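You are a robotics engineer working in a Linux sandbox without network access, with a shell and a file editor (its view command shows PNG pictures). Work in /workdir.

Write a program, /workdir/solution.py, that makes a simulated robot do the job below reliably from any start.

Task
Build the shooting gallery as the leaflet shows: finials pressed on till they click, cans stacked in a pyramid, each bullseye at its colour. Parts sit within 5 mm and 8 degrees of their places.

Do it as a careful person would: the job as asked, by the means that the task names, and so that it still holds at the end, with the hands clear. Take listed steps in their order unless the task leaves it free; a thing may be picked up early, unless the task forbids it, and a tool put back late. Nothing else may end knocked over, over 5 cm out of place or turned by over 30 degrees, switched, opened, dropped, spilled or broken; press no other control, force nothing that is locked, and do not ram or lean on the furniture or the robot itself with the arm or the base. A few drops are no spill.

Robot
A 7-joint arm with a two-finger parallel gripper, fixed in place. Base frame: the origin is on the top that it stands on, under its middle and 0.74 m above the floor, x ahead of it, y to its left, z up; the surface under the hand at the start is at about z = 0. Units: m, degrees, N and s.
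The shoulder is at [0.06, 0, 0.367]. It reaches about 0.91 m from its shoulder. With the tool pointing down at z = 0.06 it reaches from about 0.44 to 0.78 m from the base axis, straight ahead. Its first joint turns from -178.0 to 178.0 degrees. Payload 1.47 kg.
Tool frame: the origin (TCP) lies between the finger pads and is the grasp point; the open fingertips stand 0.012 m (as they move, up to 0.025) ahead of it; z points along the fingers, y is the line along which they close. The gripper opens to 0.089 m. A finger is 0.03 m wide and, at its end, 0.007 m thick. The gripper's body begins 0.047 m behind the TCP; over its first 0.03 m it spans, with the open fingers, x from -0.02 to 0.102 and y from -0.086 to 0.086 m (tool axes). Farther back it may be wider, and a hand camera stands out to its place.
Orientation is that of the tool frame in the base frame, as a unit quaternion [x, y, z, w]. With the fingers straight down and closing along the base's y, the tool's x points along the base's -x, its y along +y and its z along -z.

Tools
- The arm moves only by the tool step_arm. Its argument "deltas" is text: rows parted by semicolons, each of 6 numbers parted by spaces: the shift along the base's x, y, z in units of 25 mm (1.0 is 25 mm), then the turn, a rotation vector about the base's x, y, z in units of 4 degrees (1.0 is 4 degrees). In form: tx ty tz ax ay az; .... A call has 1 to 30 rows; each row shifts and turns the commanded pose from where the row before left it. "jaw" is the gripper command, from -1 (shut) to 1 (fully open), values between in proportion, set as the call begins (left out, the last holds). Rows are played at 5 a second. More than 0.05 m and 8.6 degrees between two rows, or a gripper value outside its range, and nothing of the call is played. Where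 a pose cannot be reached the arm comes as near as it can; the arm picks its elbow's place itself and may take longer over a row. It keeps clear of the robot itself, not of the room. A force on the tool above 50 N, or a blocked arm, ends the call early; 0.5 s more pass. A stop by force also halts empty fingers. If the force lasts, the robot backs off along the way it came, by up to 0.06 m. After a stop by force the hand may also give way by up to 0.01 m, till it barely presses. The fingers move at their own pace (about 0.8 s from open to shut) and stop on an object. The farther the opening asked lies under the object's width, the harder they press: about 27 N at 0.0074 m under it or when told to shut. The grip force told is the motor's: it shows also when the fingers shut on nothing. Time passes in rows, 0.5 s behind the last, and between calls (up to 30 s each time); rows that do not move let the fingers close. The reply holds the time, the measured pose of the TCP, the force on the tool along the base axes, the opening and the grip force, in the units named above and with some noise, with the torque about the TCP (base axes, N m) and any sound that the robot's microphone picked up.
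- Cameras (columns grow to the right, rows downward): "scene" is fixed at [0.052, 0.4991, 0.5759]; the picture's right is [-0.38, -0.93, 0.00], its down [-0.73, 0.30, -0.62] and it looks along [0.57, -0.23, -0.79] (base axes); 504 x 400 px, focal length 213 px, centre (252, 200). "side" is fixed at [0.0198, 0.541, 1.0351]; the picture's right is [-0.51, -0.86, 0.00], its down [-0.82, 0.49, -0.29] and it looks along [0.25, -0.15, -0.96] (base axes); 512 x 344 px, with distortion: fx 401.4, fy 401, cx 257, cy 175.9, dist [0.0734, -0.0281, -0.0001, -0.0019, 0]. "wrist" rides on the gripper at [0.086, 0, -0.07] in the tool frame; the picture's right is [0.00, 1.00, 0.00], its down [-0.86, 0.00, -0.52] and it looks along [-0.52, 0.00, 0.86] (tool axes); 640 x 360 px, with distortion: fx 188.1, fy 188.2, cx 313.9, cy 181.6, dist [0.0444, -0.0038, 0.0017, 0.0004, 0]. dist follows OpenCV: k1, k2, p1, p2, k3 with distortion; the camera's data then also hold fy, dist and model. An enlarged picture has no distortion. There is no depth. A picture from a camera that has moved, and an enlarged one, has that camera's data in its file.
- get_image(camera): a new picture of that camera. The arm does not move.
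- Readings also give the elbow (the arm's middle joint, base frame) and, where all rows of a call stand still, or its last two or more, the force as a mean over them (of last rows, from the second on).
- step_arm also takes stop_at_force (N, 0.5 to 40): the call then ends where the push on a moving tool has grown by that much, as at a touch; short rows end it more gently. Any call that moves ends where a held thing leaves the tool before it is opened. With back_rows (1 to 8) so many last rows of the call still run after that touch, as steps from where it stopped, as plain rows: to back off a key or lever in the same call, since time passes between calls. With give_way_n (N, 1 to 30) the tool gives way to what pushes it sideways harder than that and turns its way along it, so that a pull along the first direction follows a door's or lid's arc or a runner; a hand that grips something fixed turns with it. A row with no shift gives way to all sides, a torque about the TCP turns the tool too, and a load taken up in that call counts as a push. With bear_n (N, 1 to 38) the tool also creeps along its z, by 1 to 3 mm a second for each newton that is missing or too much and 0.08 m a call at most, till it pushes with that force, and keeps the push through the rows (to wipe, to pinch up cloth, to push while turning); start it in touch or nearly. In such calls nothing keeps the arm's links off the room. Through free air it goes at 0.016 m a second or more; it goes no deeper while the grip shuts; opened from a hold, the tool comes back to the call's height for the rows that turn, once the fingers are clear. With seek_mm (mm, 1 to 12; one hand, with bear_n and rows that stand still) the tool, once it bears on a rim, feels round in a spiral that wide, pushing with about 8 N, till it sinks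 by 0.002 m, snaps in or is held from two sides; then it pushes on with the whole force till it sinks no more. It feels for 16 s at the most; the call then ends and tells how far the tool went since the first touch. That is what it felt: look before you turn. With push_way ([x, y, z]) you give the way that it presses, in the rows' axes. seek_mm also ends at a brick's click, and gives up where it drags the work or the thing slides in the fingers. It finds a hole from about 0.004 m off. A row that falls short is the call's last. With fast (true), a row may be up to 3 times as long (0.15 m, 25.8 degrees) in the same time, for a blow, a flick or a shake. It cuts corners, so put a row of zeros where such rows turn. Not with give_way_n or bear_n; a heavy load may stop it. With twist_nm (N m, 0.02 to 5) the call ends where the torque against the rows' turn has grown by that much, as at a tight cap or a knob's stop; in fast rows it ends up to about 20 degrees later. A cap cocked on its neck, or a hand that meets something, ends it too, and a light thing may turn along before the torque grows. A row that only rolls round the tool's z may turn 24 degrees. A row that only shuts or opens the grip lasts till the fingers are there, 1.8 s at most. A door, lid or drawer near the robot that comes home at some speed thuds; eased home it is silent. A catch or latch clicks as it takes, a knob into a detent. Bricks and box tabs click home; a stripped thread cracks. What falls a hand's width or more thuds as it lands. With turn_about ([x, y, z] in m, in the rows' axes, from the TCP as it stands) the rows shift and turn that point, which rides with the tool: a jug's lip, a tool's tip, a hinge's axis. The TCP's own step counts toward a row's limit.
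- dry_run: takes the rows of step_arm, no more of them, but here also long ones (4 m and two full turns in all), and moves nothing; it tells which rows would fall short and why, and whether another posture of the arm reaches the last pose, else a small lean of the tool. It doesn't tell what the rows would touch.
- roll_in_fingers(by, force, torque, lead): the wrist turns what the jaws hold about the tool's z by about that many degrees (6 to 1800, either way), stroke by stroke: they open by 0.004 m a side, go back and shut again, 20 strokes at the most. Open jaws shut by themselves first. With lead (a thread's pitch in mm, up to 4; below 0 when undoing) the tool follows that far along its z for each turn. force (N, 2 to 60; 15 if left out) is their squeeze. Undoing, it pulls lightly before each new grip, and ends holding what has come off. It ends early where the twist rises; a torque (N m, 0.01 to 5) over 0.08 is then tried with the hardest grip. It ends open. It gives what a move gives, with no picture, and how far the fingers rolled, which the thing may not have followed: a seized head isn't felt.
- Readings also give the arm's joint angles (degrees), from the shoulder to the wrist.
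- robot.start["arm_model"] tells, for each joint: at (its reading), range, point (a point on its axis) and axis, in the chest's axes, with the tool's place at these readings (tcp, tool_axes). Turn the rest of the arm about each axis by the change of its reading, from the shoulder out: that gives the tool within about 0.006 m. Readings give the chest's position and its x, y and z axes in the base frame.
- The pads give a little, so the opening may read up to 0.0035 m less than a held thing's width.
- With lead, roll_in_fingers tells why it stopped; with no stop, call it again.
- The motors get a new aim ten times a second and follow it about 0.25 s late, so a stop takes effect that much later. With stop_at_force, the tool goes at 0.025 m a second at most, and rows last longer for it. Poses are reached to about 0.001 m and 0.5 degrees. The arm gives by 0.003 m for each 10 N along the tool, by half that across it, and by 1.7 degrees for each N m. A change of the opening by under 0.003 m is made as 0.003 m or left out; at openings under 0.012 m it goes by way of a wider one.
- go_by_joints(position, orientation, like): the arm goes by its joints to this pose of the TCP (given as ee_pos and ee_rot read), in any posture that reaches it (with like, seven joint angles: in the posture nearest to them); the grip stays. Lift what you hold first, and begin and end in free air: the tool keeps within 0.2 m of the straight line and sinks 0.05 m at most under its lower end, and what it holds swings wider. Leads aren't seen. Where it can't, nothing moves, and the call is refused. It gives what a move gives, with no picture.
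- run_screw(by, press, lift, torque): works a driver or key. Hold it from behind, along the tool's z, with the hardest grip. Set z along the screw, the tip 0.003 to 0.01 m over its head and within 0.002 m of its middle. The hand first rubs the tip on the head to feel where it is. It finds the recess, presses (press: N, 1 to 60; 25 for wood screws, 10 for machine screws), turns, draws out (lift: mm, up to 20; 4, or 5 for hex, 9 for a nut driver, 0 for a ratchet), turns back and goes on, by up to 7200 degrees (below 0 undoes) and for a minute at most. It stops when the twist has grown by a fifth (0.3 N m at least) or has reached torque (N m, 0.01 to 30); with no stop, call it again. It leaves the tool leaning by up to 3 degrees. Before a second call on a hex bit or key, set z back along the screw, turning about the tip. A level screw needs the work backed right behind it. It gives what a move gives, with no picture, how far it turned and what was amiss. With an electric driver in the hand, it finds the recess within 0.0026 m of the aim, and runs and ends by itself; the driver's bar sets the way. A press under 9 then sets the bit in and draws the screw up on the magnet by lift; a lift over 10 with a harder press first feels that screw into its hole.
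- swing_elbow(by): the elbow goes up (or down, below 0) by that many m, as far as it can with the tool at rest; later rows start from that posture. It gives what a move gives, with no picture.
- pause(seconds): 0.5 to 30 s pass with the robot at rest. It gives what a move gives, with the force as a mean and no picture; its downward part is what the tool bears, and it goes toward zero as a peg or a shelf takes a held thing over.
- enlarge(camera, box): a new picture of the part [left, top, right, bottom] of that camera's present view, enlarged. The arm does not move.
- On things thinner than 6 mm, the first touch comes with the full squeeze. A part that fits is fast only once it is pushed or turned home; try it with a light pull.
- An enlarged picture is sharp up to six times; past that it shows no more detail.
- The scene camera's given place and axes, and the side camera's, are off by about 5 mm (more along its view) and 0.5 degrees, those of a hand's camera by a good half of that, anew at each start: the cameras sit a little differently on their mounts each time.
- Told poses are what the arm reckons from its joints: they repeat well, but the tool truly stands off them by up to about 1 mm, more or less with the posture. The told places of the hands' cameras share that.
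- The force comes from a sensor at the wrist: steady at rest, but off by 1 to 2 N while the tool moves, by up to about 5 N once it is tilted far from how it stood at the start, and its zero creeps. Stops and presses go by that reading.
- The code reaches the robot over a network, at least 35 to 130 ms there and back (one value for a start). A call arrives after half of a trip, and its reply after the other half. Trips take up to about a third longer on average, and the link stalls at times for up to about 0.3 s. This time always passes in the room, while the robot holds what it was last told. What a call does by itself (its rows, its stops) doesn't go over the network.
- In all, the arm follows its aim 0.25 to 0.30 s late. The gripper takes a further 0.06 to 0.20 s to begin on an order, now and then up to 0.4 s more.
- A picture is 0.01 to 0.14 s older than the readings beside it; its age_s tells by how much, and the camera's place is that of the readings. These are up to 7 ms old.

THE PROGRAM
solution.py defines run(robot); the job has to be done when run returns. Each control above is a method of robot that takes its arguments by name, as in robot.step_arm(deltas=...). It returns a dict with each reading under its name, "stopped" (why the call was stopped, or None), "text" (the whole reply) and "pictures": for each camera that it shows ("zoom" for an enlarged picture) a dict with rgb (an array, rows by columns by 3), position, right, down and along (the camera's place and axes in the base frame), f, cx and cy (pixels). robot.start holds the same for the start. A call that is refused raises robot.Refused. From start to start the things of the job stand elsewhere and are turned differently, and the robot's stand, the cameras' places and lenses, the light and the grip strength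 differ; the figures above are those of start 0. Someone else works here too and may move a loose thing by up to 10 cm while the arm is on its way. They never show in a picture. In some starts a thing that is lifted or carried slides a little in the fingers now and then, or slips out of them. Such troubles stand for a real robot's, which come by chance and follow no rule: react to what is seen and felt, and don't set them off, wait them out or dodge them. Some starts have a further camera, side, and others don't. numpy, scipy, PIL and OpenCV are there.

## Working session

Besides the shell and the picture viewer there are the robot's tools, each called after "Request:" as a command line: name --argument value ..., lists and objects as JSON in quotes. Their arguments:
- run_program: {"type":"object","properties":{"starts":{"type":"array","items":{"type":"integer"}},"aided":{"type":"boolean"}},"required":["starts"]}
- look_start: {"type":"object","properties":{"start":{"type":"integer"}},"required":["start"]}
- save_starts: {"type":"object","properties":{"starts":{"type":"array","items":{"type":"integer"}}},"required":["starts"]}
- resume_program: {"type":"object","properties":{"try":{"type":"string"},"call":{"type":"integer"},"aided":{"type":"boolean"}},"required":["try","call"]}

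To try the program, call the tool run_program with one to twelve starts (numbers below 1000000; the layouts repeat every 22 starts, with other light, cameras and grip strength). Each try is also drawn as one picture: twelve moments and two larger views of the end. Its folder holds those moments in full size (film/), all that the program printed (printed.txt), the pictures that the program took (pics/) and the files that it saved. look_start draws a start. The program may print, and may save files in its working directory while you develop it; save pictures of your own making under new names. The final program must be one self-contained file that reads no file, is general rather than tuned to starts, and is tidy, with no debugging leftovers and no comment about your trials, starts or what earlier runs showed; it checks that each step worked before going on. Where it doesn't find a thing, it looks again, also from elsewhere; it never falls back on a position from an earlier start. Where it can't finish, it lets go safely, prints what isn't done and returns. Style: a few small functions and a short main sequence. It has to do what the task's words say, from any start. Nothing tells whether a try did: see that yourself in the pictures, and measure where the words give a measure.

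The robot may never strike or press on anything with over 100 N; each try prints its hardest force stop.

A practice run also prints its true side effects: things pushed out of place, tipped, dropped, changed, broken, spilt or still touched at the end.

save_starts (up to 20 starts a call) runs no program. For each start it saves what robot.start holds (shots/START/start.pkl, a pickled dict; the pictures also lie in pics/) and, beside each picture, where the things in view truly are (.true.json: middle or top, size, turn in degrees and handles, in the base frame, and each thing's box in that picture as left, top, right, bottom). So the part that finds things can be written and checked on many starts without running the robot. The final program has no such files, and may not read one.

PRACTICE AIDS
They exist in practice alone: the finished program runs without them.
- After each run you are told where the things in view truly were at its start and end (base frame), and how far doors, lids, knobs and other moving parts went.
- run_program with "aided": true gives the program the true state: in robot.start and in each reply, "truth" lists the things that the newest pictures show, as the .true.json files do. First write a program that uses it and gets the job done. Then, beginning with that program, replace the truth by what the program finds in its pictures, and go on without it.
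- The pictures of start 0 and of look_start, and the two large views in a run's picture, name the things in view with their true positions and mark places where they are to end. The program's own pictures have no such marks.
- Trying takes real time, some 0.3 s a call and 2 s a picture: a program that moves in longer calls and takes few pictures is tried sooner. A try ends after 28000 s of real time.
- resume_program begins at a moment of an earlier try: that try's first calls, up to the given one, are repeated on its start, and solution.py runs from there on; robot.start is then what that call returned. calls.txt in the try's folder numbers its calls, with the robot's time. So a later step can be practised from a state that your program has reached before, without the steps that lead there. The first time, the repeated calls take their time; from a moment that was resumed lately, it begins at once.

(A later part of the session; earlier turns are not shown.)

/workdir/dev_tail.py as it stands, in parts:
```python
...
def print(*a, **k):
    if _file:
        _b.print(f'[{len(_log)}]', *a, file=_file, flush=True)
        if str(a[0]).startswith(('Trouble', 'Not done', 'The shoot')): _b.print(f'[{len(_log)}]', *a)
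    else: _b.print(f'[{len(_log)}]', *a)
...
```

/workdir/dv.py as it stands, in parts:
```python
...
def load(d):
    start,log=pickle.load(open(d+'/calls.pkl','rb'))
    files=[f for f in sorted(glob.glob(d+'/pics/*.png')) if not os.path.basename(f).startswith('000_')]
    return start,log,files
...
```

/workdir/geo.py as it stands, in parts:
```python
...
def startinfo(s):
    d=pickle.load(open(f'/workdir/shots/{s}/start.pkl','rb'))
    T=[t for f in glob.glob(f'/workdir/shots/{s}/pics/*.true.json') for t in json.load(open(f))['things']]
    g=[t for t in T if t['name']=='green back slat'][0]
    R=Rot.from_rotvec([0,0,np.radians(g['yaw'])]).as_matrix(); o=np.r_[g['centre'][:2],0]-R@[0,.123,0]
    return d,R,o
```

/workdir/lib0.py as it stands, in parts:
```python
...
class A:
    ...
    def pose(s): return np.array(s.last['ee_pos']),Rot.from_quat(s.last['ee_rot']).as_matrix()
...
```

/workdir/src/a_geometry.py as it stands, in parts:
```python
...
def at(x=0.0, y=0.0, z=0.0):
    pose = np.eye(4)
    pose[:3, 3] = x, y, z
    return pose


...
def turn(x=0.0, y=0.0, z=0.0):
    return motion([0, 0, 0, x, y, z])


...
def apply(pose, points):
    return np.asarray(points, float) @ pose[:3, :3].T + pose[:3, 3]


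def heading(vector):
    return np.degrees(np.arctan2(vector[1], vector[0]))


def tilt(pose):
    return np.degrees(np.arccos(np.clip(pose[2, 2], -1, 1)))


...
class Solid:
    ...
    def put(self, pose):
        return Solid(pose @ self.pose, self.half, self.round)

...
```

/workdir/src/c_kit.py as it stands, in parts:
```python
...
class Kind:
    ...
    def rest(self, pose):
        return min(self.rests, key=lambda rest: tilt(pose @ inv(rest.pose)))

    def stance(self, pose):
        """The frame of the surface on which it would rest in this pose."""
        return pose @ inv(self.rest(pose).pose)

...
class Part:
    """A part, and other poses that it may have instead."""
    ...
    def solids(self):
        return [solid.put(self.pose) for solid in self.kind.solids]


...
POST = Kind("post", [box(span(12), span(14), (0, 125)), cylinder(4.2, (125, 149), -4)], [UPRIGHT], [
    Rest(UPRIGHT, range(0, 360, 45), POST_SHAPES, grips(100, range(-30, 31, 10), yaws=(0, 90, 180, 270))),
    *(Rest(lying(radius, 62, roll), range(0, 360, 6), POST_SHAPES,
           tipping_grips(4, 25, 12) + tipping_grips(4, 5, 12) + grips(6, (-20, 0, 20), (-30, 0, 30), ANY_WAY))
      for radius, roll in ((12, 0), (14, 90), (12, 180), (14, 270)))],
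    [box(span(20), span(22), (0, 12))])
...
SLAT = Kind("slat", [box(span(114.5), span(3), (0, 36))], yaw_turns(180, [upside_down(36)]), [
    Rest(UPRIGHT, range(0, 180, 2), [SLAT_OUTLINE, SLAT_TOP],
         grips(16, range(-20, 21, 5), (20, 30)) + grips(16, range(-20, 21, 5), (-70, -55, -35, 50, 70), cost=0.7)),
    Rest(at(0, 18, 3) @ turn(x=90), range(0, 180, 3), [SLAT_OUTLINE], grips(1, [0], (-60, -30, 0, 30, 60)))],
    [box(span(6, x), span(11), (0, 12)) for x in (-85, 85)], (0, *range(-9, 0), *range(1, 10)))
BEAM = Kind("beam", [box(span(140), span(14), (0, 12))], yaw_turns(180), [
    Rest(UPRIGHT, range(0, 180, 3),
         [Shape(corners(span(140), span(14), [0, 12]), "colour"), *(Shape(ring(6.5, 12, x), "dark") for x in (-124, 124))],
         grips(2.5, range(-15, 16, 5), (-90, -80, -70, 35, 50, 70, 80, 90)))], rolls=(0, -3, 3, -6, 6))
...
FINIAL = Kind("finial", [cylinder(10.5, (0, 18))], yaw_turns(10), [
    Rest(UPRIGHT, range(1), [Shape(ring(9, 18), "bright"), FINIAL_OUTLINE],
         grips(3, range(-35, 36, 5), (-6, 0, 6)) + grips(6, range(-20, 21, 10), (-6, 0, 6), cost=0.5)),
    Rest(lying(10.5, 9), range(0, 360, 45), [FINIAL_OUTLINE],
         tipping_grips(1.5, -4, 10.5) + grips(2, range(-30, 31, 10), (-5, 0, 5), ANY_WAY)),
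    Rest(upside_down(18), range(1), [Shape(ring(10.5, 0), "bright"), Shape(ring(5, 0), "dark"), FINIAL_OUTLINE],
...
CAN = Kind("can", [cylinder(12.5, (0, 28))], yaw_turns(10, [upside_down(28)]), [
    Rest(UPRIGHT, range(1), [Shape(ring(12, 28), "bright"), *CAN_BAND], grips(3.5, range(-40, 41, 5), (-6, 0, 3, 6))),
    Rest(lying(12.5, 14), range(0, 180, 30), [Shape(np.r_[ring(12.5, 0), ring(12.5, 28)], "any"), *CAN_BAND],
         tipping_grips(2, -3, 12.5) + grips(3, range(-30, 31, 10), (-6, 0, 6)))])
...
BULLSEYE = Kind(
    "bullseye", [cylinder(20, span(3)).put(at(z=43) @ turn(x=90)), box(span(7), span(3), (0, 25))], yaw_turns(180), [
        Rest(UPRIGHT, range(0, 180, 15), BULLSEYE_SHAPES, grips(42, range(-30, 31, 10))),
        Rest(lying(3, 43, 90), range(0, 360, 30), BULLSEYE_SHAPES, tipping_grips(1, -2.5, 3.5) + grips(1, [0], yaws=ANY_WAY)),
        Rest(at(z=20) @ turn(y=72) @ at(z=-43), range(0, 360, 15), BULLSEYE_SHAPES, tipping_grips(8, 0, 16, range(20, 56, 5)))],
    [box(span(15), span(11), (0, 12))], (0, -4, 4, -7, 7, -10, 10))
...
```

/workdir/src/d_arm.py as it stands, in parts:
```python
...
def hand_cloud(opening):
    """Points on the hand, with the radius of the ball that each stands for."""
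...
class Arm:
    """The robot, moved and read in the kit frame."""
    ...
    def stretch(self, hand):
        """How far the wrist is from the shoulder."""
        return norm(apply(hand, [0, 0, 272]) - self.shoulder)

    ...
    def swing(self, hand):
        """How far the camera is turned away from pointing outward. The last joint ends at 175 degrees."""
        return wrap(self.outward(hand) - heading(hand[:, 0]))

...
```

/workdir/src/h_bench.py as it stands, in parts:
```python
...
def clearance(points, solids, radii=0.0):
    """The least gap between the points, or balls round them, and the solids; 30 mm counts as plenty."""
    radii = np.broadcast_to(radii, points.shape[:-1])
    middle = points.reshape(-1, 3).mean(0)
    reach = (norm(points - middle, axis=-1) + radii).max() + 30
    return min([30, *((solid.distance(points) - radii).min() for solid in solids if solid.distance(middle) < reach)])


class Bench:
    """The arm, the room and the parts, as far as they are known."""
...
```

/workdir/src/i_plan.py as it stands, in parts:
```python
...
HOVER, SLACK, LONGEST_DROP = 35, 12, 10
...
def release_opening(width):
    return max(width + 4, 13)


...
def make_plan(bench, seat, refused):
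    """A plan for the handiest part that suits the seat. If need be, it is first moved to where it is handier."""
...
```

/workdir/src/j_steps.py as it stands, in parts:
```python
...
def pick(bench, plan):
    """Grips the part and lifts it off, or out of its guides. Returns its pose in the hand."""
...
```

```bash
cd /workdir; cat src/i_plan.py src/j_steps.py src/z_main.py dev_tail.py build.py
```

```text
# ---------------------------------------------------------------- choosing a grip

HOVER, SLACK, LONGEST_DROP = 35, 12, 10


@dataclass(eq=False)
class Plan:
    """The hand's pose at the pick, its pose on the part from then on, and where the part is to go."""
    cost: float
    part: Part
    pick: np.ndarray
    grip: np.ndarray
    seat: Seat

    @property
    def width(self):
        return self.part.kind.width(self.grip)


def release_opening(width):
    return max(width + 4, 13)


def reach_cost(arm, hand):
    """How awkward a pose of the hand is for the arm."""
    stretches = [arm.stretch(at(z=rise) @ hand) for rise in (0, 60)]
    spare, swing = min(min(stretches) - NEAREST, FARTHEST - max(stretches)), abs(arm.swing(hand))
    if spare < 0 or swing > 158:
        return np.inf
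    return 2 * np.exp(-spare / 12) + (swing / 135) ** 6 + swing / 900 + (tilt(hand) / 65) ** 4


def room_cost(hand, width, opening, solids, limit):
    """How tight it is for the hand to come down to a pose."""
    points, radii = hand_cloud(round(width))
    gap = 30 if clearance(apply(hand, points), ROOM[:4], radii) > 0.8 else 0
    points, radii = hand_cloud(round(opening))
    for rise in (0, 12, 25, 45, 70):
        if gap >= 1 and 6 * np.exp(-gap / 2) < limit:
            gap = min(gap, clearance(apply(at(z=rise) @ hand, points), solids, radii))
    return 6 * np.exp(-gap / 2) if gap >= 1 else np.inf


def best_hand(bench, part, hands, width, opening, limit):
    """The cost and the number of the best of these hand poses, if it costs less than the limit."""
    solids, best = bench.solids(part)[4:], (limit, None)
    for cost, number in sorted((reach_cost(bench.arm, hand), n) for n, hand in enumerate(hands)):
        if cost < best[0]:
            cost += room_cost(hands[number], width, opening, solids, best[0] - cost)
            best = (cost, number) if cost < best[0] else best
    return best


def grip_options(kind, pose):
    """Yields the costs of the grips on a part, each as it is made and as it is once the part lies square in the jaws."""
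    rest = kind.rest(pose)
    options = [(cost + abs(roll) / 2.5, tips, roll) for (tips, cost), roll in product(rest.grips, kind.rolls)]
    for cost, tips, roll in sorted(options, key=lambda option: option[0]):
        width = kind.width(inv(rest.pose) @ tips)
        hand = tips @ at(z=-finger_rise(width))
        askew = moved(hand, [0, 0, abs(np.radians(roll)) * (width + SLACK) / 2, roll, 0, 0])
        yield cost, inv(rest.pose) @ askew, inv(rest.pose) @ hand


def releases(kind, grip, seats, longest_drop):
    """The seats with the hand poses at which the part can be let go there, raised if the fingers need it."""
    found, level = [], np.eye(4)
    level[:3, :3] = seats[0].pose[:3, :3]
    for turned in kind.turns:
        hand = level @ turned @ grip
        if abs(hand[2, 1]) < 0.02 and tilt(hand) < 65:
            fingers = apply(seats[0].pose @ turned @ grip, hand_cloud(round(kind.width(grip)))[0])
            drop = max(0, 1.5 - fingers[:, 2].min()) if longest_drop else 0
            found += [(seat, drop, seat.pose @ turned @ grip) for seat in seats if drop <= longest_drop]
    return found


def choose_grip(bench, part, pose, seats, refused, longest_drop=0):
    """The best plan that takes the part from this pose to one of the seats, or None."""
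    kind, plan, limit, starts = part.kind, None, 14, part.kind.alike(pose)
    for cost, askew, grip in grip_options(kind, pose):
        ends = releases(kind, grip, seats, longest_drop) if seats and cost < limit else []
        if not ends:
            continue
        width, cost = kind.width(grip), cost + min(drop for _, drop, _ in ends) / 5
        picks = [start @ askew for start in starts]
        picks = [pick for pick in picks if all(np.abs(difference(pick, other)).max() > 2 for other in refused)]
        first, pick = best_hand(bench, part, picks, width, width + SLACK, limit - cost)
        if pick is None:
            continue
        hands = [at(z=drop) @ hand for _, drop, hand in ends]
        second, end = best_hand(bench, part, hands, width, release_opening(width), limit - cost - first)
        if end is not None:
            (seat, drop, hand), limit = ends[end], cost + first + second
            target = Seat(kind, part.colour, at(z=drop) @ seat.pose) if longest_drop else seat
            plan = Plan(limit, part, picks[pick], inv(seat.pose) @ hand, target)
    return plan


def stopovers(bench, part, rest):
    """Free places on the mat at which the part could rest this way for a moment, the handiest first."""
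    spots, solids = level_grid((-300, 301), (-90, 141), 0, 20).reshape(-1, 3), bench.solids(part)[2:]
    room = np.min([solid.distance(spots + [0, 0, 8]) for solid in solids], axis=0)
    costs = [norm(spot - part.pose[:3, 3]) / 400 - min(gap, 45) / 20 + abs(bench.arm.stretch(at(*spot)) - 480) / 300
             for spot, gap in zip(spots, room)]
    chosen = []
    for spot in spots[np.argsort(costs)]:
        if all(norm(spot - other) > 55 for other in chosen):
            chosen.append(spot)
    poses = [at(*spot) @ turn(z=yaw) @ rest.pose for spot in chosen[:6] for yaw in range(0, 360, 45)[:len(rest.yaws)]]
    return [Seat(part.kind, part.colour, pose) for pose in poses if clearance(part.kind.cloud(pose), solids) > 8]


def next_move(bench, part, pose, seat, refused=()):
    """A plan that takes the part to its seat, or else tips it nearer to upright on the mat."""
    plan, rests = choose_grip(bench, part, pose, [seat], refused), part.kind.rests
    for rest in rests[:rests.index(part.kind.rest(pose))]:
        plan = plan or choose_grip(bench, part, pose, stopovers(bench, part, rest), refused, LONGEST_DROP)
    return plan


def make_plan(bench, seat, refused):
    """A plan for the handiest part that suits the seat. If need be, it is first moved to where it is handier."""
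    parts = sorted(bench.loose(seat.kind, seat.colour), key=lambda part: norm(part.pose[:3, 3] - seat.pose[:3, 3]))
    if not parts:
        raise Trouble("none was found")
    for part in parts:
        plan = next_move(bench, part, part.pose, seat, refused)
        if plan:
            return plan
    for part in parts:
        for spot in stopovers(bench, part, part.kind.rest(part.pose)):
            onward = next_move(bench, part, spot.pose, seat)
            plan = onward and onward.cost < 7 and choose_grip(bench, part, part.pose, [spot], refused)
            if plan:
                return plan
    raise Trouble("there is no way to grip it")


# ---------------------------------------------------------------- the steps

def sight(bench, part, spread):
    """Looks closely at a part and corrects its pose."""
    kind, views, fits = part.kind, bench.look(part.kind.cloud(part.pose), part), []
    for pose in (part.pose, *part.rivals):
        rest = kind.rest(pose)
        twist = min(rest.yaws.step / 3, 8) if len(rest.yaws) > 1 else 0
        fits.append(fit(views, rest.shapes, pose, [*spread, twist], kind.stance(pose)))
    best = np.argmax([quality + 0.03 * (number == 0) for number, (_, quality) in enumerate(fits)])
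    pose, quality = fits.pop(best)
    print('sight', kind.name, difference(part.pose, pose), round(quality, 2), [round(q, 2) for _, q in fits]); _shot(views, kind.rest(pose).shapes, pose)  # dev
    if quality < 0.45:
        raise Trouble("it is not where it should be")
    part.pose, part.rivals = pose, [other for other, worth in fits if worth > 0.8 * quality]


def above(hand, part):
    """The hand pose raised until the fingers are clear of the part."""
    return at(z=max(HOVER, part.kind.cloud(part.pose)[:, 2].max() + 12 - hand[2, 3])) @ hand


def approach(bench, seat):
    """Brings the open hand over a part for this seat. Returns a plan that fits what is seen from there."""
    refused = []
    for _ in range(12):
        plan = make_plan(bench, seat, refused)
        part, before, end = plan.part, plan.part.pose, plan.seat.pose @ plan.grip
        print('plan', part.kind.name, part.colour, 'rest', part.kind.rests.index(part.kind.rest(before)), 'cost', round(plan.cost, 1), 'grip', difference(np.eye(4), plan.grip).round(1), 'pick', plan.pick[:3, 3].round(), 'yaw', round(heading(plan.pick[:, 0])), 'tilt', round(tilt(plan.pick)), 'roll', round(np.degrees(plan.pick[2, 1])), round(bench.arm.stretch(plan.pick)), 'seat' if plan.seat is seat else plan.seat.pose[:3, 3])  # dev
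        if not bench.arm.reaches([above(plan.pick, part), plan.pick, at(z=plan.seat.depth + 30) @ end, end]):
            refused.append(plan.pick)
            continue
        bench.travel(above(plan.pick, part), plan.width + SLACK)
        sight(bench, part, [4, 4, 0.5, 0, 0])
        plan.pick = part.pose @ inv(before) @ plan.pick
        if norm(part.kind.cloud(part.pose) - part.kind.cloud(before), axis=1).max() < 4:
            return plan
    raise Trouble("the arm cannot reach it")


def pick(bench, plan):
    """Grips the part and lifts it off, or out of its guides. Returns its pose in the hand."""
    arm, offset = bench.arm, plan.part.pose[:3, 3] - plan.seat.pose[:3, 3]
    must(arm.move(at(z=arm.hand[2, 3] - plan.pick[2, 3] - 5) @ plan.pick))
    if not arm.move(plan.pick, 5, stop_at_force=6):
        arm.settle(plan.pick, [0, 0, 0])
    x, y, z = (inv(arm.hand) @ plan.pick)[:3, 3]
    if norm([x, y, z]) > 3:
        raise Trouble("the fingers did not get round it")
    arm.open_to(0)
    print('closed', round(arm.opening, 1), np.array([x, y, z]), arm.reading['wrist_force'], arm.reading['torque'], arm.reading['finger_force'])  # dev
    if not arm.holds(plan.width):
        raise Trouble("the jaws did not close on it")
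    guided = plan.seat.depth - offset[2] if norm(offset[:2]) < 10 else 0
    must(arm.move(at(z=18 + max(guided, 0)) @ plan.pick, 5))
    print('lifted', round(arm.opening, 1), arm.reading['wrist_force'], arm.reading['torque'])  # dev
    if not arm.holds(plan.width):
        raise Trouble("it slipped out of the fingers")
    return at(x, 0, z) @ inv(plan.grip)


def aim(bench, part, held, seat):
    """Measures the part in the hand, where it may have slid, and its seat. Returns both poses."""
    kind, shapes = part.kind, part.kind.rest(seat.pose).shapes
    views = bench.look(np.concatenate([kind.cloud(bench.arm.hand @ held), *(shape.points for shape in seat.shapes)]), part)
    hand = views[0].hand if views else bench.arm.hand
    near, far = (fit(views, shapes, hand @ held, spread, hand @ at(z=8))
                 for spread in ([2.5, 0.3, 2.5, 0.3, 3, 0.3], [7, 0.5, 7, 1, 10, 1]))
    pose, quality = far if far[1] > near[1] + 0.05 else near
    print('in hand', difference(held, inv(hand) @ pose), round(near[1], 2), round(far[1], 2)); _shot(views, shapes, pose)  # dev
    if quality < 0.4:
        raise Trouble("it cannot be made out in the hand")
    for view in views:
        view.blockers += [solid.put(pose) for solid in kind.solids]
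    shift, quality = fit(views, seat.shapes, np.eye(4), [1.2, 1.2, 0.3, 0, 0, 0])
    seat.shapes and (print('site', shift[:3, 3], round(quality, 2)), _shot(views, seat.shapes, shift, True))  # dev
    return inv(hand) @ pose, (shift if quality > 0.5 else np.eye(4)) @ seat.pose


def lower(arm, held, goal, seat):
    """Lines the part up over its goal and lets it down till it bears. Returns how far short of the goal it is."""
    hand = goal @ inv(held)
    must(arm.move(at(z=seat.depth + 5) @ hand, 10, stop_at_force=10))
    arm.settle(at(z=seat.depth + 5) @ hand, held[:3, 3])
    print('lined up', difference(at(z=seat.depth + 5) @ goal, arm.hand @ held))  # dev
    stop = arm.move(at(z=-2 - seat.push * 0.35) @ hand, 3 if seat.depth < 30 else 5, stop_at_force=seat.push)
    print('lowered', difference(goal, arm.hand @ held), arm.reading['wrist_force'], arm.reading['torque'], round(arm.opening, 1), bool(stop))  # dev
    return (arm.hand @ held)[2, 3] - goal[2, 3]


def press(arm, hand):
    """Presses down at this pose, harder and harder, until a click is heard."""
    for force in (10, 16, 24, 32):
        if "snap" not in arm.heard:
            arm.move(at(z=-2 - 0.45 * force) @ hand, 3, stop_at_force=force)
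            print('pressed', force, difference(hand, arm.hand), arm.reading['wrist_force'], round(arm.opening, 1), arm.heard)  # dev


def press_on_top(bench, part):
    """Presses a finial home with the shut fingertips."""
    hands = [at(*part.pose[:3, 3]) @ at(z=17) @ turned for turned in part.kind.turns]
    _, best = best_hand(bench, part, hands, 0, 0, np.inf)
    if best is not None:
        bench.travel(at(z=HOVER) @ hands[best], 1)
        press(bench.arm, hands[best])
        must(bench.arm.move(at(z=HOVER) @ hands[best], 10))
    if "snap" not in bench.arm.heard:
        raise Trouble("it does not click")


def place(bench, plan, held):
    """Carries the part over its seat, lowers it until it is home, and lets go."""
    arm, part, seat = bench.arm, plan.part, plan.seat
    bench.travel(at(z=seat.depth + 30) @ seat.pose @ inv(held), load=(part, held))
    for x, y in ((0, 0), (0, 0), (1.2, 0), (-1.2, 0), (0, 1.2), (0, -1.2)):
        held, goal = aim(bench, part, held, seat)
        arm.heard = ""
        short = lower(arm, held, at(x, y) @ goal, seat)
        if not arm.holds(plan.width):
            raise Trouble("it slipped out of the fingers")
        if short < max(3.5, seat.depth / (2 if part.kind is FINIAL else 8)):
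            break
        must(arm.move(at(z=seat.depth + 30) @ goal @ inv(held), 10))
    else:
        raise Trouble("it does not go in")
    hand = goal @ inv(held)
    if part.kind is FINIAL and seat.depth:
        press(arm, hand)
    arm.open_to(release_opening(plan.width))
    part.pose, part.rivals = goal, []
    must(arm.move(above(hand, part), 10))


def put_back(bench, plan, held):
    """Sets a part that is still in the jaws down where it came from."""
    if bench.arm.holds(plan.width):
        bench.travel(at(z=HOVER) @ plan.pick, load=(plan.part, held))
        bench.arm.move(plan.pick, 5, stop_at_force=5)


def let_go(arm):
    """Lowers whatever is in the jaws until it bears, opens them and lifts the hand."""
    if arm.reading["finger_force"] > 8:
        if arm.opening > 3 and arm.reading["wrist_force"][2] < 2:
            arm.move(at(z=-max(arm.hand[2, 3] - 6, 0)) @ arm.hand, 5, stop_at_force=3)
        arm.open_to(release_opening(arm.opening) + 4)
    arm.move(at(z=np.clip(200 - arm.hand[2, 3], 0, 50)) @ arm.hand, 10, stop_at_force=15)


def in_place(part, seat):
    error = difference(seat.pose, part.pose)
    print('RESULT', part.kind.name, part.colour, error)  # dev
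    return norm(error[:3]) < 3.5 and norm(error[3:]) < 5


def build(bench, seat):
    """Fills a seat and checks the result. A part that sits amiss is taken up again."""
    for _ in range(6):
        plan = approach(bench, seat)
        part, held = plan.part, pick(bench, plan)
        try:
            place(bench, plan, held)
        except Trouble:
            put_back(bench, plan, held)
            raise
        if plan.seat is not seat:
            part.pose = at(z=-part.kind.stance(part.pose)[2, 3]) @ part.pose
        elif part.kind is FINIAL and "snap" not in bench.arm.heard:
            press_on_top(bench, part)
        sight(bench, part, [0.6, 0.6, 3, 1, 1] if plan.seat.depth else [4, 4, 0.4, 0, 0])
        if plan.seat is seat and (part.kind is FINIAL or in_place(part, seat)):
            seat.part = part
            return
    raise Trouble("it does not come to sit right")


def audit(bench):
    """Looks at the cans and bullseyes from the front. Frees the seats of those that are not in place."""
    seats = [seat for seat in bench.seats if seat.part and seat.kind in (CAN, BULLSEYE)]
    if seats:
        bench.travel(bench.arm.within_reach(at(0, -150, 260) @ turn(z=-90) @ at(*-MOUNT[:3, 3])), WIDEST)
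    for seat in seats:
        try:
            sight(bench, seat.part, [0.6, 0.6, 3, 1, 1] if seat.depth else [4, 4, 0.4, 0, 0])
            seat.part = seat.part if in_place(seat.part, seat) else None
        except Trouble:
            seat.part = None


def work(bench):
    """One round: finds the loose parts and fills the free seats in order, until something goes wrong."""
    try:
        bench.take_stock()
        while bench.next_seat():
            build(bench, bench.next_seat())
    except Trouble as trouble:
        seat = bench.next_seat()
        print(f"Trouble with the {seat.colour} {seat.kind.name}: {trouble}")
        let_go(bench.arm)
    audit(bench)


def run(robot):
    arm = Arm(robot)
    board_view = find_board(arm)
    calibrate(arm)
    bench = Bench(arm, board_view)
    for _ in range(6):
        if bench.next_seat():
            work(bench)
    missing = [f"{seat.colour} {seat.kind.name}" for seat in bench.seats if not seat.part]
    print("Not done: " + ", ".join(missing) if missing else "The shooting gallery is built.")


# ---------------------------------------------------------------- dev wrapper
import pickle as _pk, builtins as _b, traceback as _tb, time as _time
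np.set_printoptions(precision=2, suppress=True, linewidth=170)
_run = run
_log = []
_file = None
def print(*a, **k):
    if _file:
        _b.print(f'[{len(_log)}]', *a, file=_file, flush=True)
        if str(a[0]).startswith(('Trouble', 'Not done', 'The shoot')): _b.print(f'[{len(_log)}]', *a)
    else: _b.print(f'[{len(_log)}]', *a)
_shots = {}
def _shot(views, shapes, pose, again=False):
    for i, v in enumerate(views):
        name = 'o%04d.jpg' % (len(_log) - len(views) + 1 + i)
        im = _shots[name] if again else v.picture['rgb'].copy()
        for m in gather([v], shapes, pose, 0.8):
            s, ok = nearest_edges(m)
            for u, a, o in zip(m.pixels, s, ok): cv2.circle(im, tuple(np.rint(u).astype(int).tolist()), 1, (0, 255, 0) if o and abs(a) < 2.5 * np.hypot(.12 * m.scale, .5) else (255, 0, 255), -1)
        _shots[name] = im; cv2.imwrite(name, im[..., ::-1])
def _strip(r):
    r = dict(r)
    if r.get('pictures'): r['pictures'] = {c: {k: v for k, v in p.items() if k != 'rgb'} for c, p in r['pictures'].items()}
    return r
class _Rec:
    def __init__(s, robot): s.r, s.start, s.Refused = robot, robot.start, robot.Refused
    def __getattr__(s, name):
        def call(**k):
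            try: r = getattr(s.r, name)(**k)
            except s.Refused as e:
                _log.append((name, k, {'refused': str(e)})); print('REFUSED', name, e); raise
            _log.append((name, k, _strip(r)))
            odd = {a: b for a, b in r.items() if a not in ('text', 'pictures', 'truth', 'elbow', 'chest position', 'chest axes', 'ee_rot', 'ee_pos', 't', 'wrist_force', 'mean force', 'torque', 'opening', 'finger_force', 'joint angles', 'every row is in reach', "joints allow a turn about the tool's z of") and b is not None}
            odd = {a: str(b)[:70] for a, b in odd.items() if not (a.startswith('stopped in') or 'it has an f' in a or a == 'taken' or 'as much as was asked' in str(b))}
            if odd: print('  !', name, odd)
            return r
        return call
def run(robot):
    global _file
    _file = open('log.txt', 'w'); t = _time.time()
    try: _run(_Rec(robot))
    except Exception: print(_tb.format_exc()); _b.print(_tb.format_exc()[-600:])
    finally:
        _pk.dump((robot.start, _log), open('calls.pkl', 'wb'))
        _b.print('calls', len(_log), 'pictures', sum(bool(r.get('pictures')) for _, _, r in _log), 'real s', round(_time.time() - t))
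import sys,glob
def source(main='src/z_main.py',dev=True):
    s=''.join(open(f).read() for f in sorted(glob.glob('src/[a-y]_*.py')))+open(main).read()
    if dev: return s+open('dev_tail.py').read()
    return ''.join(l for l in s.splitlines(True) if not l.rstrip().endswith('# dev'))
if __name__=='__main__':
    a=sys.argv[1:]
    s=source(dev=False) if a==['final'] else source(*a)
    compile(s,'solution.py','exec'); open('solution.py','w').write(s); print(len(s.splitlines()),'lines')
```

```bash
cd /workdir; cat t7.py t5.py dv.py ed.py top.py ov.py pk.py; nproc; free -g
```

```text
from dv import *
import dv
from geo import startinfo
def fake(s):
    d,R,o=startinfo(s); arm=Arm(type('R',(),{'start':d})); arm.kit=at(o[0]*1000,o[1]*1000,11); arm.kit[:3,:3]=R
    b=Bench(arm,1); T=[t for f in glob.glob(f'shots/{s}/pics/*scene*.true.json') for t in json.load(open(f))['things']]
    for t in T:
        n=t['name'].split(); kind={'post':POST,'slat':SLAT,'beam':BEAM,'bullseye':BULLSEYE,'can':CAN}[n[-1]]
        P=inv(arm.kit)@at(t['centre'][0]*1000,t['centre'][1]*1000,11)@turn(z=t['yaw']); b.parts.append(Part(kind,'wood' if kind is POST else n[0],P)); b.fixed+=[o.put(P) for o in kind.holder]
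    b.parts+=[Part(FINIAL,'white',at(-345,240,-3)),Part(FINIAL,'white',at(227,189,-3))]
    return b
if __name__=='__main__':
  for s in map(int,sys.argv[1:]):
    b=fake(s); print('start',s,b.arm.shoulder)
    for seat in b.seats:
        t=time.time(); L=b.loose(seat.kind,seat.colour)
        if not L: print('none'); continue
        part=min(L,key=lambda p:norm(p.pose[:3,3]-seat.pose[:3,3])); pl=choose_grip(b,part,seat.pose)
        if pl.pick is None: print(seat.kind.name,'NO GRIP',part.pose[:3,3])
        else:
            so=b.solids(part)[4:]; w=seat.kind.width(pl.grip); c,h=best_turn(b,seat.kind,seat.pose,pl.grip,release_opening(w),so)
            g=lambda h,o:round(clearance(apply(h,hand_cloud(round(o))[0]),so,hand_cloud(round(o))[1]),1)
            print(seat.kind.name,seat.colour,'c%.1f'%pl.cost,'grip',pl.grip[:3,3].round(),'lean',round(np.degrees(np.arcsin(-pl.grip[2,0]))),'roll',pl.roll,'| pick yaw',round(heading(pl.pick[:,0])),'st',round(b.arm.stretch(pl.pick)),'sw',round(b.arm.swing(pl.pick)),'gap',g(pl.pick,w+SLACK),'| place yaw',round(heading(h[:,0])),'sw',round(b.arm.swing(h)),'gap',g(h,release_opening(w)),'%.1fs'%(time.time()-t))
        part.pose=seat.pose; seat.part=part
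from dv import *
import dv
class A: pass
dv.VERBOSE=sys.argv.count('-v')
for d in sys.argv[1:]:
    if d[0]=='-': continue
    f=d if d.endswith('.pkl') else d+'/survey.pkl'
    V,k,m=survey_of(f); t=time.time(); print(d)
    a=A(); a.kit=k; a.shoulder=[1]; b=Bench(a,V[7]); print([s.colour for s in b.seats[-4:]]); b.survey=lambda: Survey(V,b.gains); b.take_stock(); print(len(b.parts),round(time.time()-t))
import build,pickle,glob,time,sys,json
exec(build.source("x/empty.py",dev=True).split("# ---------------------------------------------------------------- dev wrapper")[0])
from pk import mont
np.set_printoptions(precision=2,suppress=True,linewidth=170)
def survey_of(d):
    V,k,m=pickle.load(open(d if d.endswith('.pkl') else d+'/survey.pkl','rb'))
    return [View(p,c,h,[s.put(h) for s in (*finger_solids(89),box((-20,27),span(89),(70,165)))]) for p,c,h in V],k,m
def draw(v,shapes,pose,im=None):
    im=v.picture['rgb'].copy() if im is None else im
    for m in gather([v],shapes,pose,0.8):
        s,ok=nearest_edges(m)
        for u,a,o in zip(m.pixels,s,ok): cv2.circle(im,tuple(np.rint(u).astype(int).tolist()),1,(0,255,0) if o and abs(a)<2.5*np.hypot(.12*m.scale,.5) else (255,0,255),-1)
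    return im
SV=sorted(glob.glob('runs/00[78]*'))
import os
def load(d):
    start,log=pickle.load(open(d+'/calls.pkl','rb'))
    files=[f for f in sorted(glob.glob(d+'/pics/*.png')) if not os.path.basename(f).startswith('000_')]
    return start,log,files
class Refused(Exception): pass
class Replay:
    Refused=Refused
    def __init__(s,d): s.start,s.log,s.files=load(d); s.i=0; s.k=0
    def __getattr__(s,name):
        def call(**k):
            n,kw,r=s.log[s.i]; s.i+=1
            assert n==name,(s.i,n,name)
            if r.get('pictures'):
                r=dict(r,pictures={c:dict(p) for c,p in r['pictures'].items()})
                for c,p in r['pictures'].items(): p['rgb']=np.ascontiguousarray(cv2.imread(s.files[s.k])[...,::-1]); s.k+=1
            return r
        return call
def sub(f,*pairs):
    s=open('src/'+f).read()
    for a,b in zip(pairs[::2],pairs[1::2]):
        assert s.count(a)==1,(f,s.count(a),a)
        s=s.replace(a,b)
    open('src/'+f,'w').write(s)
def cut(f,a,b,new):
    s=open('src/'+f).read(); i=s.index(a); j=s.index(b,i+1) if b else len(s)
    open('src/'+f,'w').write(s[:i]+new+s[j:])
from dv import *
def top(V,step=1.2):
    g=level_grid(span(430),(-200,280),8,step); best=np.zeros(g.shape[:2]); im=np.zeros(g.shape,np.uint8)
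    for v in V:
        r=v.camera[:3,3]-g; w=v.sees(g)*(r[...,2]/norm(r,axis=-1))*(1 if 'dist' not in v.picture else .5)
        p=v.project(g).astype(np.float32); c=cv2.remap(v.picture['rgb'],p[...,0],p[...,1],cv2.INTER_LINEAR)
        im[w>best]=c[w>best]; best=np.maximum(w,best)
    return np.ascontiguousarray(im[::-1])
if __name__=='__main__':
    ds=sys.argv[1:]; mont([top(survey_of(d)[0]) for d in ds],'v/a.png',2,[d[-8:] for d in ds])
import sys,glob,cv2; from pk import mont
d=sorted(glob.glob('runs/'+sys.argv[1]))[-1]; lo,hi=int(sys.argv[2]),int(sys.argv[3]); k=float(sys.argv[4]) if len(sys.argv)>4 else 1
fs=[f for f in sorted(glob.glob(d+'/o*.jpg')) if lo<=int(f[-8:-4])<=hi]
mont([cv2.resize(cv2.imread(f)[...,::-1],None,fx=k,fy=k,interpolation=cv2.INTER_AREA) for f in fs],'v/a.png',int(3/k+.01),[f[-8:-4] for f in fs]); print(len(fs))
import pickle,sys,glob,cv2,numpy as np
def L(n,d=None):
    d=d or sorted(glob.glob('/workdir/runs/*'))[-1]
    return pickle.load(open(f'{d}/{n}.pkl','rb'))
def mont(ims,out,cols=3,names=None):
    h=max(i.shape[0] for i in ims); w=max(i.shape[1] for i in ims)
    ims=[np.ascontiguousarray(np.pad(i,((0,h-i.shape[0]),(0,w-i.shape[1]),(0,0)))) for i in ims]
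    if names:
        for i,n in zip(ims,names): cv2.putText(i,str(n),(4,16),0,0.55,(255,0,255),2)
    while len(ims)%cols: ims.append(ims[0]*0)
    cv2.imwrite(out,np.vstack([np.hstack(ims[i:i+cols]) for i in range(0,len(ims),cols)])[...,::-1])
if __name__=='__main__':
    mont([L(n)['rgb'] for n in sys.argv[2:]],'/workdir/v/a.png',int(sys.argv[1]),sys.argv[2:])
2
               total        used        free      shared  buff/cache   available
Mem:               3           0           3           0           0           3
Swap:              0           0           0
```

```bash
cd /workdir; cat geo.py; cat > t7.py <<'EOF'
from dv import *
import dv
from geo import startinfo
dv.white_balance=lambda v:None; dv.dot_colours=lambda v,g:("yellow","red","blue","green")
def fake(s,fin=None):
    d,R,o=startinfo(s); arm=Arm(type('R',(),{'start':d})); arm.kit=at(o[0]*1000,o[1]*1000,11); arm.kit[:3,:3]=R
    b=Bench(arm,None); T=[t for f in glob.glob(f'shots/{s}/pics/*scene*.true.json') for t in json.load(open(f))['things']]
    for t in T:
        n=t['name'].split(); kind={'post':POST,'slat':SLAT,'beam':BEAM,'bullseye':BULLSEYE,'can':CAN}[n[-1]]
        P=inv(arm.kit)@at(t['centre'][0]*1000,t['centre'][1]*1000,11)@turn(z=t['yaw']); b.parts.append(Part(kind,'wood' if kind is POST else 'red' if kind is BEAM else 'orange' if kind is CAN else n[0],P)); b.holders+=[o.put(P) for o in kind.holder]
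    r=np.random.default_rng(s)
    b.parts+=[Part(FINIAL,'white',at(*p,-3)@turn(z=r.uniform(0,360))@FINIAL.rests[1].pose) for p in fin or [(-345,240),(227,189)]]
    return b
def show(b,pl,seat,t):
    part=pl.part; so=b.solids(part)[4:]; w=pl.width; h=pl.seat.pose@pl.grip
    g=lambda h,o:round(clearance(apply(h,hand_cloud(round(o))[0]),so,hand_cloud(round(o))[1]),1)
    print(seat.kind.name,seat.colour,'r',part.kind.rests.index(part.kind.rest(part.pose)),'c%.1f'%pl.cost,'grip',pl.grip[:3,3].round(),'| pick yaw',round(heading(pl.pick[:,0])),'tilt',round(tilt(pl.pick)),'roll',round(np.degrees(pl.pick[2,1])),'st',round(b.arm.stretch(pl.pick)),'sw',round(b.arm.swing(pl.pick)),'gap',g(pl.pick,w+SLACK),'| place',('seat' if pl.seat is seat else pl.seat.pose[:3,3].round()),'yaw',round(heading(h[:,0])),'tilt',round(tilt(h)),'sw',round(b.arm.swing(h)),'gap',g(h,release_opening(w)),'%.1fs'%(time.time()-t))
def sim(b,seats=None):
    for seat in seats or b.seats:
      for _ in range(4):
        t=time.time()
        try: pl=make_plan(b,seat,[])
        except Trouble as e: print(seat.kind.name,seat.colour,'TROUBLE',e,'%.1fs'%(time.time()-t)); break
        show(b,pl,seat,t); pl.part.pose=pl.seat.pose
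        if pl.seat is seat: seat.part=pl.part; break
        pl.part.pose=at(z=-pl.part.kind.stance(pl.part.pose)[2,3])@pl.part.pose
if __name__=='__main__':
  for s in map(int,sys.argv[1:]):
    b=fake(s); print('start',s,b.arm.shoulder); sim(b)
EOF
python3 t7.py 0 5
```

```text
from pk import *; from lib0 import proj
from scipy.spatial.transform import Rotation as Rot
from scipy.optimize import least_squares
from scipy.ndimage import map_coordinates,gaussian_filter
D='/workdir/runs/005_start0'
def K(X):
    X=np.asarray(X,float); return np.stack([0.41+X[...,1]/1000,0.395-X[...,0]/1000,X[...,2]/1000],-1)
def Kinv(P): return np.stack([(0.395-P[...,1])*1000,(P[...,0]-0.41)*1000,P[...,2]*1000],-1)
def cal(p,c):
    M=np.column_stack([p['right'],p['down'],p['along']]); M2=M@Rot.from_rotvec(np.radians(c[3:6])).as_matrix()
    return dict(p,position=p['position']+M@c[:3]/1000,right=M2[:,0],down=M2[:,1],along=M2[:,2])
def back(p,uv,z):
    uv=np.asarray(uv,float); d=((uv[...,0]-p['cx'])/p['f'])[...,None]*p['right']+((uv[...,1]-p['cy'])/p['f'])[...,None]*p['down']+p['along']
    return Kinv(p['position']+d*((z/1000-p['position'][2])/d[...,2])[...,None])
def ortho(p,x0,x1,y0,y1,z,s,grid=10,axes=(0,1,2)):
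    u,v=np.meshgrid(x0+np.arange((x1-x0)*s)/s,y1-np.arange((y1-y0)*s)/s)
    X=np.zeros(u.shape+(3,)); X[...,axes[0]]=u; X[...,axes[1]]=v; X[...,axes[2]]=z
    m=proj(p,K(X)).astype(np.float32); im=cv2.remap(p['rgb'],m[...,0],m[...,1],cv2.INTER_CUBIC)
    if grid:
        for g in np.arange(np.ceil(x0/grid)*grid,x1,grid):
            x=int(round((g-x0)*s)); im[::3,x]=(255,0,0); cv2.putText(im,'%g'%g,(x+2,im.shape[0]-4),0,0.38,(255,255,0),1)
        for g in np.arange(np.ceil(y0/grid)*grid+grid*(y0%grid==0),y1,grid):
            y=int(round((y1-g)*s)); im[y,::3]=(255,0,0); cv2.putText(im,'%g'%g,(2,y-2),0,0.38,(255,255,0),1)
    return im
c0=np.load('/workdir/cal0.npy')
def C(n,d=D): return cal(L(n,d),c0)
def tri(*a):
    A=np.zeros((3,3)); b=np.zeros(3); rs=[]
    for n,uv in a:
        p=C(n); d=(uv[0]-p['cx'])/p['f']*p['right']+(uv[1]-p['cy'])/p['f']*p['down']+p['along']; d/=np.linalg.norm(d)
        M=np.eye(3)-np.outer(d,d); A+=M; b+=M@p['position']; rs.append((M,p['position']))
    X=np.linalg.solve(A,b); return Kinv(X).round(2),[round(1000*np.linalg.norm(M@(X-o)),2) for M,o in rs]
import json
def startinfo(s):
    d=pickle.load(open(f'/workdir/shots/{s}/start.pkl','rb'))
    T=[t for f in glob.glob(f'/workdir/shots/{s}/pics/*.true.json') for t in json.load(open(f))['things']]
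    g=[t for t in T if t['name']=='green back slat'][0]
    R=Rot.from_rotvec([0,0,np.radians(g['yaw'])]).as_matrix(); o=np.r_[g['centre'][:2],0]-R@[0,.123,0]
    return d,R,o
start 0 [ 395. -227.  356.]
post wood r 0 c0.4 grip [ -0.   0. 103.] | pick yaw 180 tilt 10 roll 0 st 666 sw -33 gap 30 | place seat yaw 180 tilt 10 sw -31 gap 30 0.2s
post wood r 0 c0.1 grip [  0.   0. 100.] | pick yaw 90 tilt 0 roll 0 st 408 sw 27 gap 30 | place seat yaw 90 tilt 0 sw 44 gap 30 0.1s
slat green r 0 c0.7 grip [-20.   0.  18.] | pick yaw 180 tilt 10 roll 0 st 513 sw -44 gap 14.5 | place seat yaw 180 tilt 10 sw -37 gap 13.1 0.3s
slat teal r 0 c5.9 grip [-30.   0.  21.] | pick yaw -93 tilt 21 roll -7 st 715 sw -98 gap 10.8 | place seat yaw 180 tilt 20 sw -28 gap 5.2 0.6s
slat blue r 0 c0.4 grip [-20.   0.  15.] | pick yaw 180 tilt 0 roll 0 st 574 sw -43 gap 18.8 | place seat yaw 180 tilt 0 sw -34 gap 16.0 0.1s
beam red r 0 c4.4 grip [80. -0.  5.] | pick yaw 89 tilt 10 roll -3 st 247 sw 19 gap 4.9 | place seat yaw 180 tilt 10 sw -38 gap 14.0 0.8s
finial white r 1 c1.5 grip [ 1.  0. 14.] | pick yaw 97 tilt 30 roll 0 st 343 sw 21 gap 5.5 | place [280. 121.  10.] yaw 90 tilt 30 sw 27 gap 24.0 22.2s
finial white r 1 c2.0 grip [-1.  0. 14.] | pick yaw 90 tilt 30 roll 0 st 523 sw 13 gap 20.0 | place [140. 130.   1.] yaw 180 tilt 60 sw -87 gap 12.0 1.1s
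finial white r 0 c0.9 grip [-4.  5.  7.] | pick yaw 140 tilt 15 roll 0 st 520 sw -12 gap 13.3 | place seat yaw 130 tilt 15 sw 19 gap 5.8 5.3s
finial white TROUBLE there is no way to grip it 22.7s
can orange r 0 c0.8 grip [2. 6. 6.] | pick yaw -177 tilt 10 roll 0 st 334 sw -40 gap 8.7 | place seat yaw -110 tilt 10 sw -96 gap 9.9 4.4s
can orange r 0 c1.7 grip [-5. -3. 13.] | pick yaw 67 tilt 40 roll 0 st 479 sw 40 gap 12.6 | place seat yaw -150 tilt 40 sw -44 gap 6.8 17.5s
can orange r 0 c1.7 grip [-5. -3. 13.] | pick yaw 80 tilt 40 roll 0 st 387 sw 36 gap 17.9 | place seat yaw -150 tilt 40 sw -43 gap 6.8 13.1s
can orange r 0 c1.0 grip [ 0. -0.  5.] | pick yaw 120 tilt 5 roll 0 st 287 sw 0 gap 24.1 | place seat yaw 90 tilt 5 sw 57 gap 4.1 5.4s
can orange r 0 c2.2 grip [-5. -3. 12.] | pick yaw 130 tilt 35 roll 0 st 376 sw 0 gap 13.9 | place seat yaw -150 tilt 35 sw -45 gap 3.6 9.3s
can orange r 0 c0.8 grip [0. 0. 3.] | pick yaw 111 tilt 0 roll 0 st 311 sw -1 gap 25.0 | place seat yaw 180 tilt 0 sw -30 gap 4.2 5.0s
bullseye yellow r 0 c0.2 grip [ 0.  0. 41.] | pick yaw 180 tilt 0 roll 0 st 691 sw -14 gap 29.5 | place seat yaw 180 tilt 0 sw -20 gap 30 0.1s
bullseye red r 0 c0.7 grip [ 0.  0. 44.] | pick yaw 180 tilt 10 roll 0 st 698 sw -22 gap 27.5 | place seat yaw 180 tilt 10 sw -20 gap 8.5 0.1s
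bullseye blue r 0 c0.6 grip [-0.  0. 47.] | pick yaw 180 tilt 20 roll 0 st 637 sw -24 gap 29.5 | place seat yaw 180 tilt 20 sw -33 gap 16.1 0.1s
bullseye green r 0 c0.1 grip [ 0.  0. 41.] | pick yaw 180 tilt 0 roll 0 st 621 sw -15 gap 29.5 | place seat yaw 180 tilt 0 sw -30 gap 24.8 0.1s
start 5 [-263.04 -244.7   356.  ]
post wood r 0 c0.0 grip [  0.   0. 100.] | pick yaw 90 tilt 0 roll 0 st 384 sw -8 gap 30 | place seat yaw 90 tilt 0 sw -26 gap 30 0.1s
post wood r 0 c0.1 grip [  0.   0. 100.] | pick yaw 0 tilt 0 roll 0 st 607 sw 39 gap 30 | place seat yaw 0 tilt 0 sw 38 gap 30 0.1s
slat green r 0 c0.7 grip [20.  0. 18.] | pick yaw 0 tilt 10 roll 0 st 442 sw 57 gap 14.8 | place seat yaw 0 tilt 10 sw 52 gap 13.1 0.3s
slat teal r 0 c0.6 grip [20.  0. 17.] | pick yaw 90 tilt 5 roll 0 st 285 sw 15 gap 15.9 | place seat yaw 0 tilt 5 sw 49 gap 16.0 0.2s
slat blue r 0 c0.5 grip [20.  0. 15.] | pick yaw 0 tilt 0 roll 0 st 501 sw 55 gap 18.6 | place seat yaw 0 tilt 0 sw 47 gap 16.0 0.1s
beam red r 0 c1.6 grip [-70.   0.   4.] | pick yaw 90 tilt 5 roll 0 st 628 sw -73 gap 7.6 | place seat yaw 0 tilt 5 sw 60 gap 14.0 0.2s
finial white r 1 c3.4 grip [-0.  2.  3.] | pick yaw 110 tilt 45 roll 0 st 346 sw -16 gap 30 | place [-240.   70.    9.] yaw 100 tilt 45 sw -9 gap 12.3 2.0s
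finial white r 0 c0.9 grip [-4.  5.  7.] | pick yaw 90 tilt 15 roll 0 st 401 sw -3 gap 14.1 | place seat yaw 130 tilt 15 sw -54 gap 5.8 5.8s
finial white r 1 c4.4 grip [2. 1. 3.] | pick yaw 111 tilt 45 roll 0 st 633 sw -86 gap 4.0 | place [-20. 130.   9.] yaw 20 tilt 45 sw 26 gap 10.7 0.9s
finial white r 0 c0.8 grip [5. 4. 7.] | pick yaw 40 tilt 15 roll 0 st 527 sw 15 gap 13.3 | place seat yaw 40 tilt 15 sw -2 gap 5.8 7.1s
can orange r 0 c0.4 grip [0. 6. 5.] | pick yaw 30 tilt 5 roll 0 st 511 sw -3 gap 20.4 | place seat yaw 90 tilt 5 sw -46 gap 8.3 2.5s
can orange r 0 c1.7 grip [ 5. -3. 13.] | pick yaw -40 tilt 40 roll 0 st 647 sw 57 gap 23.0 | place seat yaw -30 tilt 40 sw 50 gap 6.8 15.9s
can orange r 0 c1.7 grip [ 5. -3. 13.] | pick yaw 80 tilt 40 roll 0 st 619 sw -45 gap 17.1 | place seat yaw -30 tilt 40 sw 49 gap 6.8 12.2s
can orange r 0 c0.8 grip [-0. -6.  6.] | pick yaw 20 tilt 10 roll 0 st 510 sw -3 gap 30 | place seat yaw 90 tilt 10 sw -53 gap 5.4 5.5s
can orange r 0 c2.3 grip [ 5. -3. 12.] | pick yaw 107 tilt 35 roll 0 st 649 sw -68 gap 17.4 | place seat yaw -30 tilt 35 sw 51 gap 3.6 12.1s
can orange r 0 c0.8 grip [0. 0. 3.] | pick yaw 31 tilt 0 roll 0 st 646 sw -1 gap 23.0 | place seat yaw 0 tilt 0 sw 43 gap 4.2 4.8s
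bullseye yellow r 0 c4.8 grip [-0.  0. 49.] | pick yaw -2 tilt 30 roll -4 st 243 sw 60 gap 18.1 | place seat yaw 0 tilt 30 sw 32 gap 3.2 0.2s
bullseye red r 0 c1.5 grip [ 0.  0. 47.] | pick yaw 0 tilt 20 roll 0 st 288 sw 97 gap 9.7 | place seat yaw 0 tilt 20 sw 54 gap 16.1 0.3s
bullseye blue r 0 c0.5 grip [-0.  0. 44.] | pick yaw 180 tilt 10 roll 0 st 290 sw -78 gap 29.5 | place seat yaw 0 tilt 10 sw 30 gap 8.5 0.1s
bullseye green r 0 c1.0 grip [-0.  0. 49.] | pick yaw 0 tilt 30 roll 0 st 276 sw 43 gap 13.3 | place seat yaw 0 tilt 30 sw 22 gap 28.7 0.2s
```

```bash
cd /workdir; python3 -m cProfile -s cumtime t7.py 5 | grep -v '^\(post\|slat\|beam\|bull\|can\|finial\)' | head -45
```

```text
start 5 [-263.04 -244.7   356.  ]
         26512866 function calls (26495893 primitive calls) in 74.872 seconds

   Ordered by: cumulative time

   ncalls  tottime  percall  cumtime  percall filename:lineno(function)
    540/1    0.029    0.000   74.879   74.879 {built-in method builtins.exec}
        1    0.000    0.000   74.879   74.879 t7.py:1(<module>)
        1    0.000    0.000   74.312   74.312 t7.py:18(sim)
       20    0.000    0.000   74.125    3.706 <string>:1206(make_plan)
       20    0.001    0.000   74.124    3.706 <string>:1198(next_move)
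       22    0.076    0.003   74.025    3.365 <string>:1162(choose_grip)
     1015    0.041    0.000   72.733    0.072 <string>:1128(best_hand)
    11644    0.181    0.000   70.103    0.006 <string>:1117(room_cost)
    25938    0.467    0.000   69.485    0.003 <string>:941(clearance)
   548265    1.470    0.000   67.204    0.000 <string>:946(<genexpr>)
  1183444   19.397    0.000   64.756    0.000 <string>:94(distance)
  2968897   39.250    0.000   39.250    0.000 {method 'reduce' of 'numpy.ufunc' objects}
  1209537    0.453    0.000   27.098    0.000 {method 'max' of 'numpy.ndarray' objects}
  1209537    0.269    0.000   26.644    0.000 _methods.py:41(_amax)
  1282761    4.615    0.000   17.242    0.000 _linalg.py:2623(norm)
     1066    0.017    0.000    2.522    0.002 {built-in method builtins.sorted}
    30025    0.016    0.000    2.505    0.000 <string>:1131(<genexpr>)
    29010    0.198    0.000    2.488    0.000 <string>:1108(reach_cost)
   401870    1.282    0.000    1.565    0.000 shape_base.py:380(stack)
       72    0.003    0.000    1.314    0.018 __init__.py:1(<module>)
    58784    0.100    0.000    1.277    0.000 <string>:627(stretch)
    87836    0.078    0.000    1.161    0.000 <string>:623(shoulder)
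   219655    1.024    0.000    1.096    0.000 <string>:59(apply)
   103454    0.456    0.000    1.027    0.000 _linalg.py:557(inv)
   523767    0.199    0.000    0.986    0.000 {method 'min' of 'numpy.ndarray' objects}
   523767    0.116    0.000    0.787    0.000 _methods.py:45(_amin)
      765    0.206    0.000    0.756    0.001 <string>:1149(releases)
    26099    0.018    0.000    0.736    0.000 {method 'mean' of 'numpy.ndarray' objects}
    26106    0.123    0.000    0.719    0.000 _methods.py:117(_mean)
    29050    0.033    0.000    0.651    0.000 <string>:640(swing)
    652/2    0.003    0.000    0.563    0.282 <frozen importlib._bootstrap>:1349(_find_and_load)
    650/2    0.002    0.000    0.563    0.282 <frozen importlib._bootstrap>:1304(_find_and_load_unlocked)
    623/2    0.002    0.000    0.563    0.282 <frozen importlib._bootstrap>:911(_load_unlocked)
    510/2    0.001    0.000    0.563    0.281 <frozen importlib._bootstrap_external>:1017(exec_module)
   1539/6    0.002    0.000    0.563    0.094 <frozen importlib._bootstrap>:480(_call_with_frames_removed)
        1    0.000    0.000    0.559    0.559 dv.py:1(<module>)
    29050    0.039    0.000    0.555    0.000 <string>:637(outward)
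    60351    0.148    0.000    0.419    0.000 <string>:67(tilt)
   108906    0.132    0.000    0.406    0.000 <string>:31(at)
```

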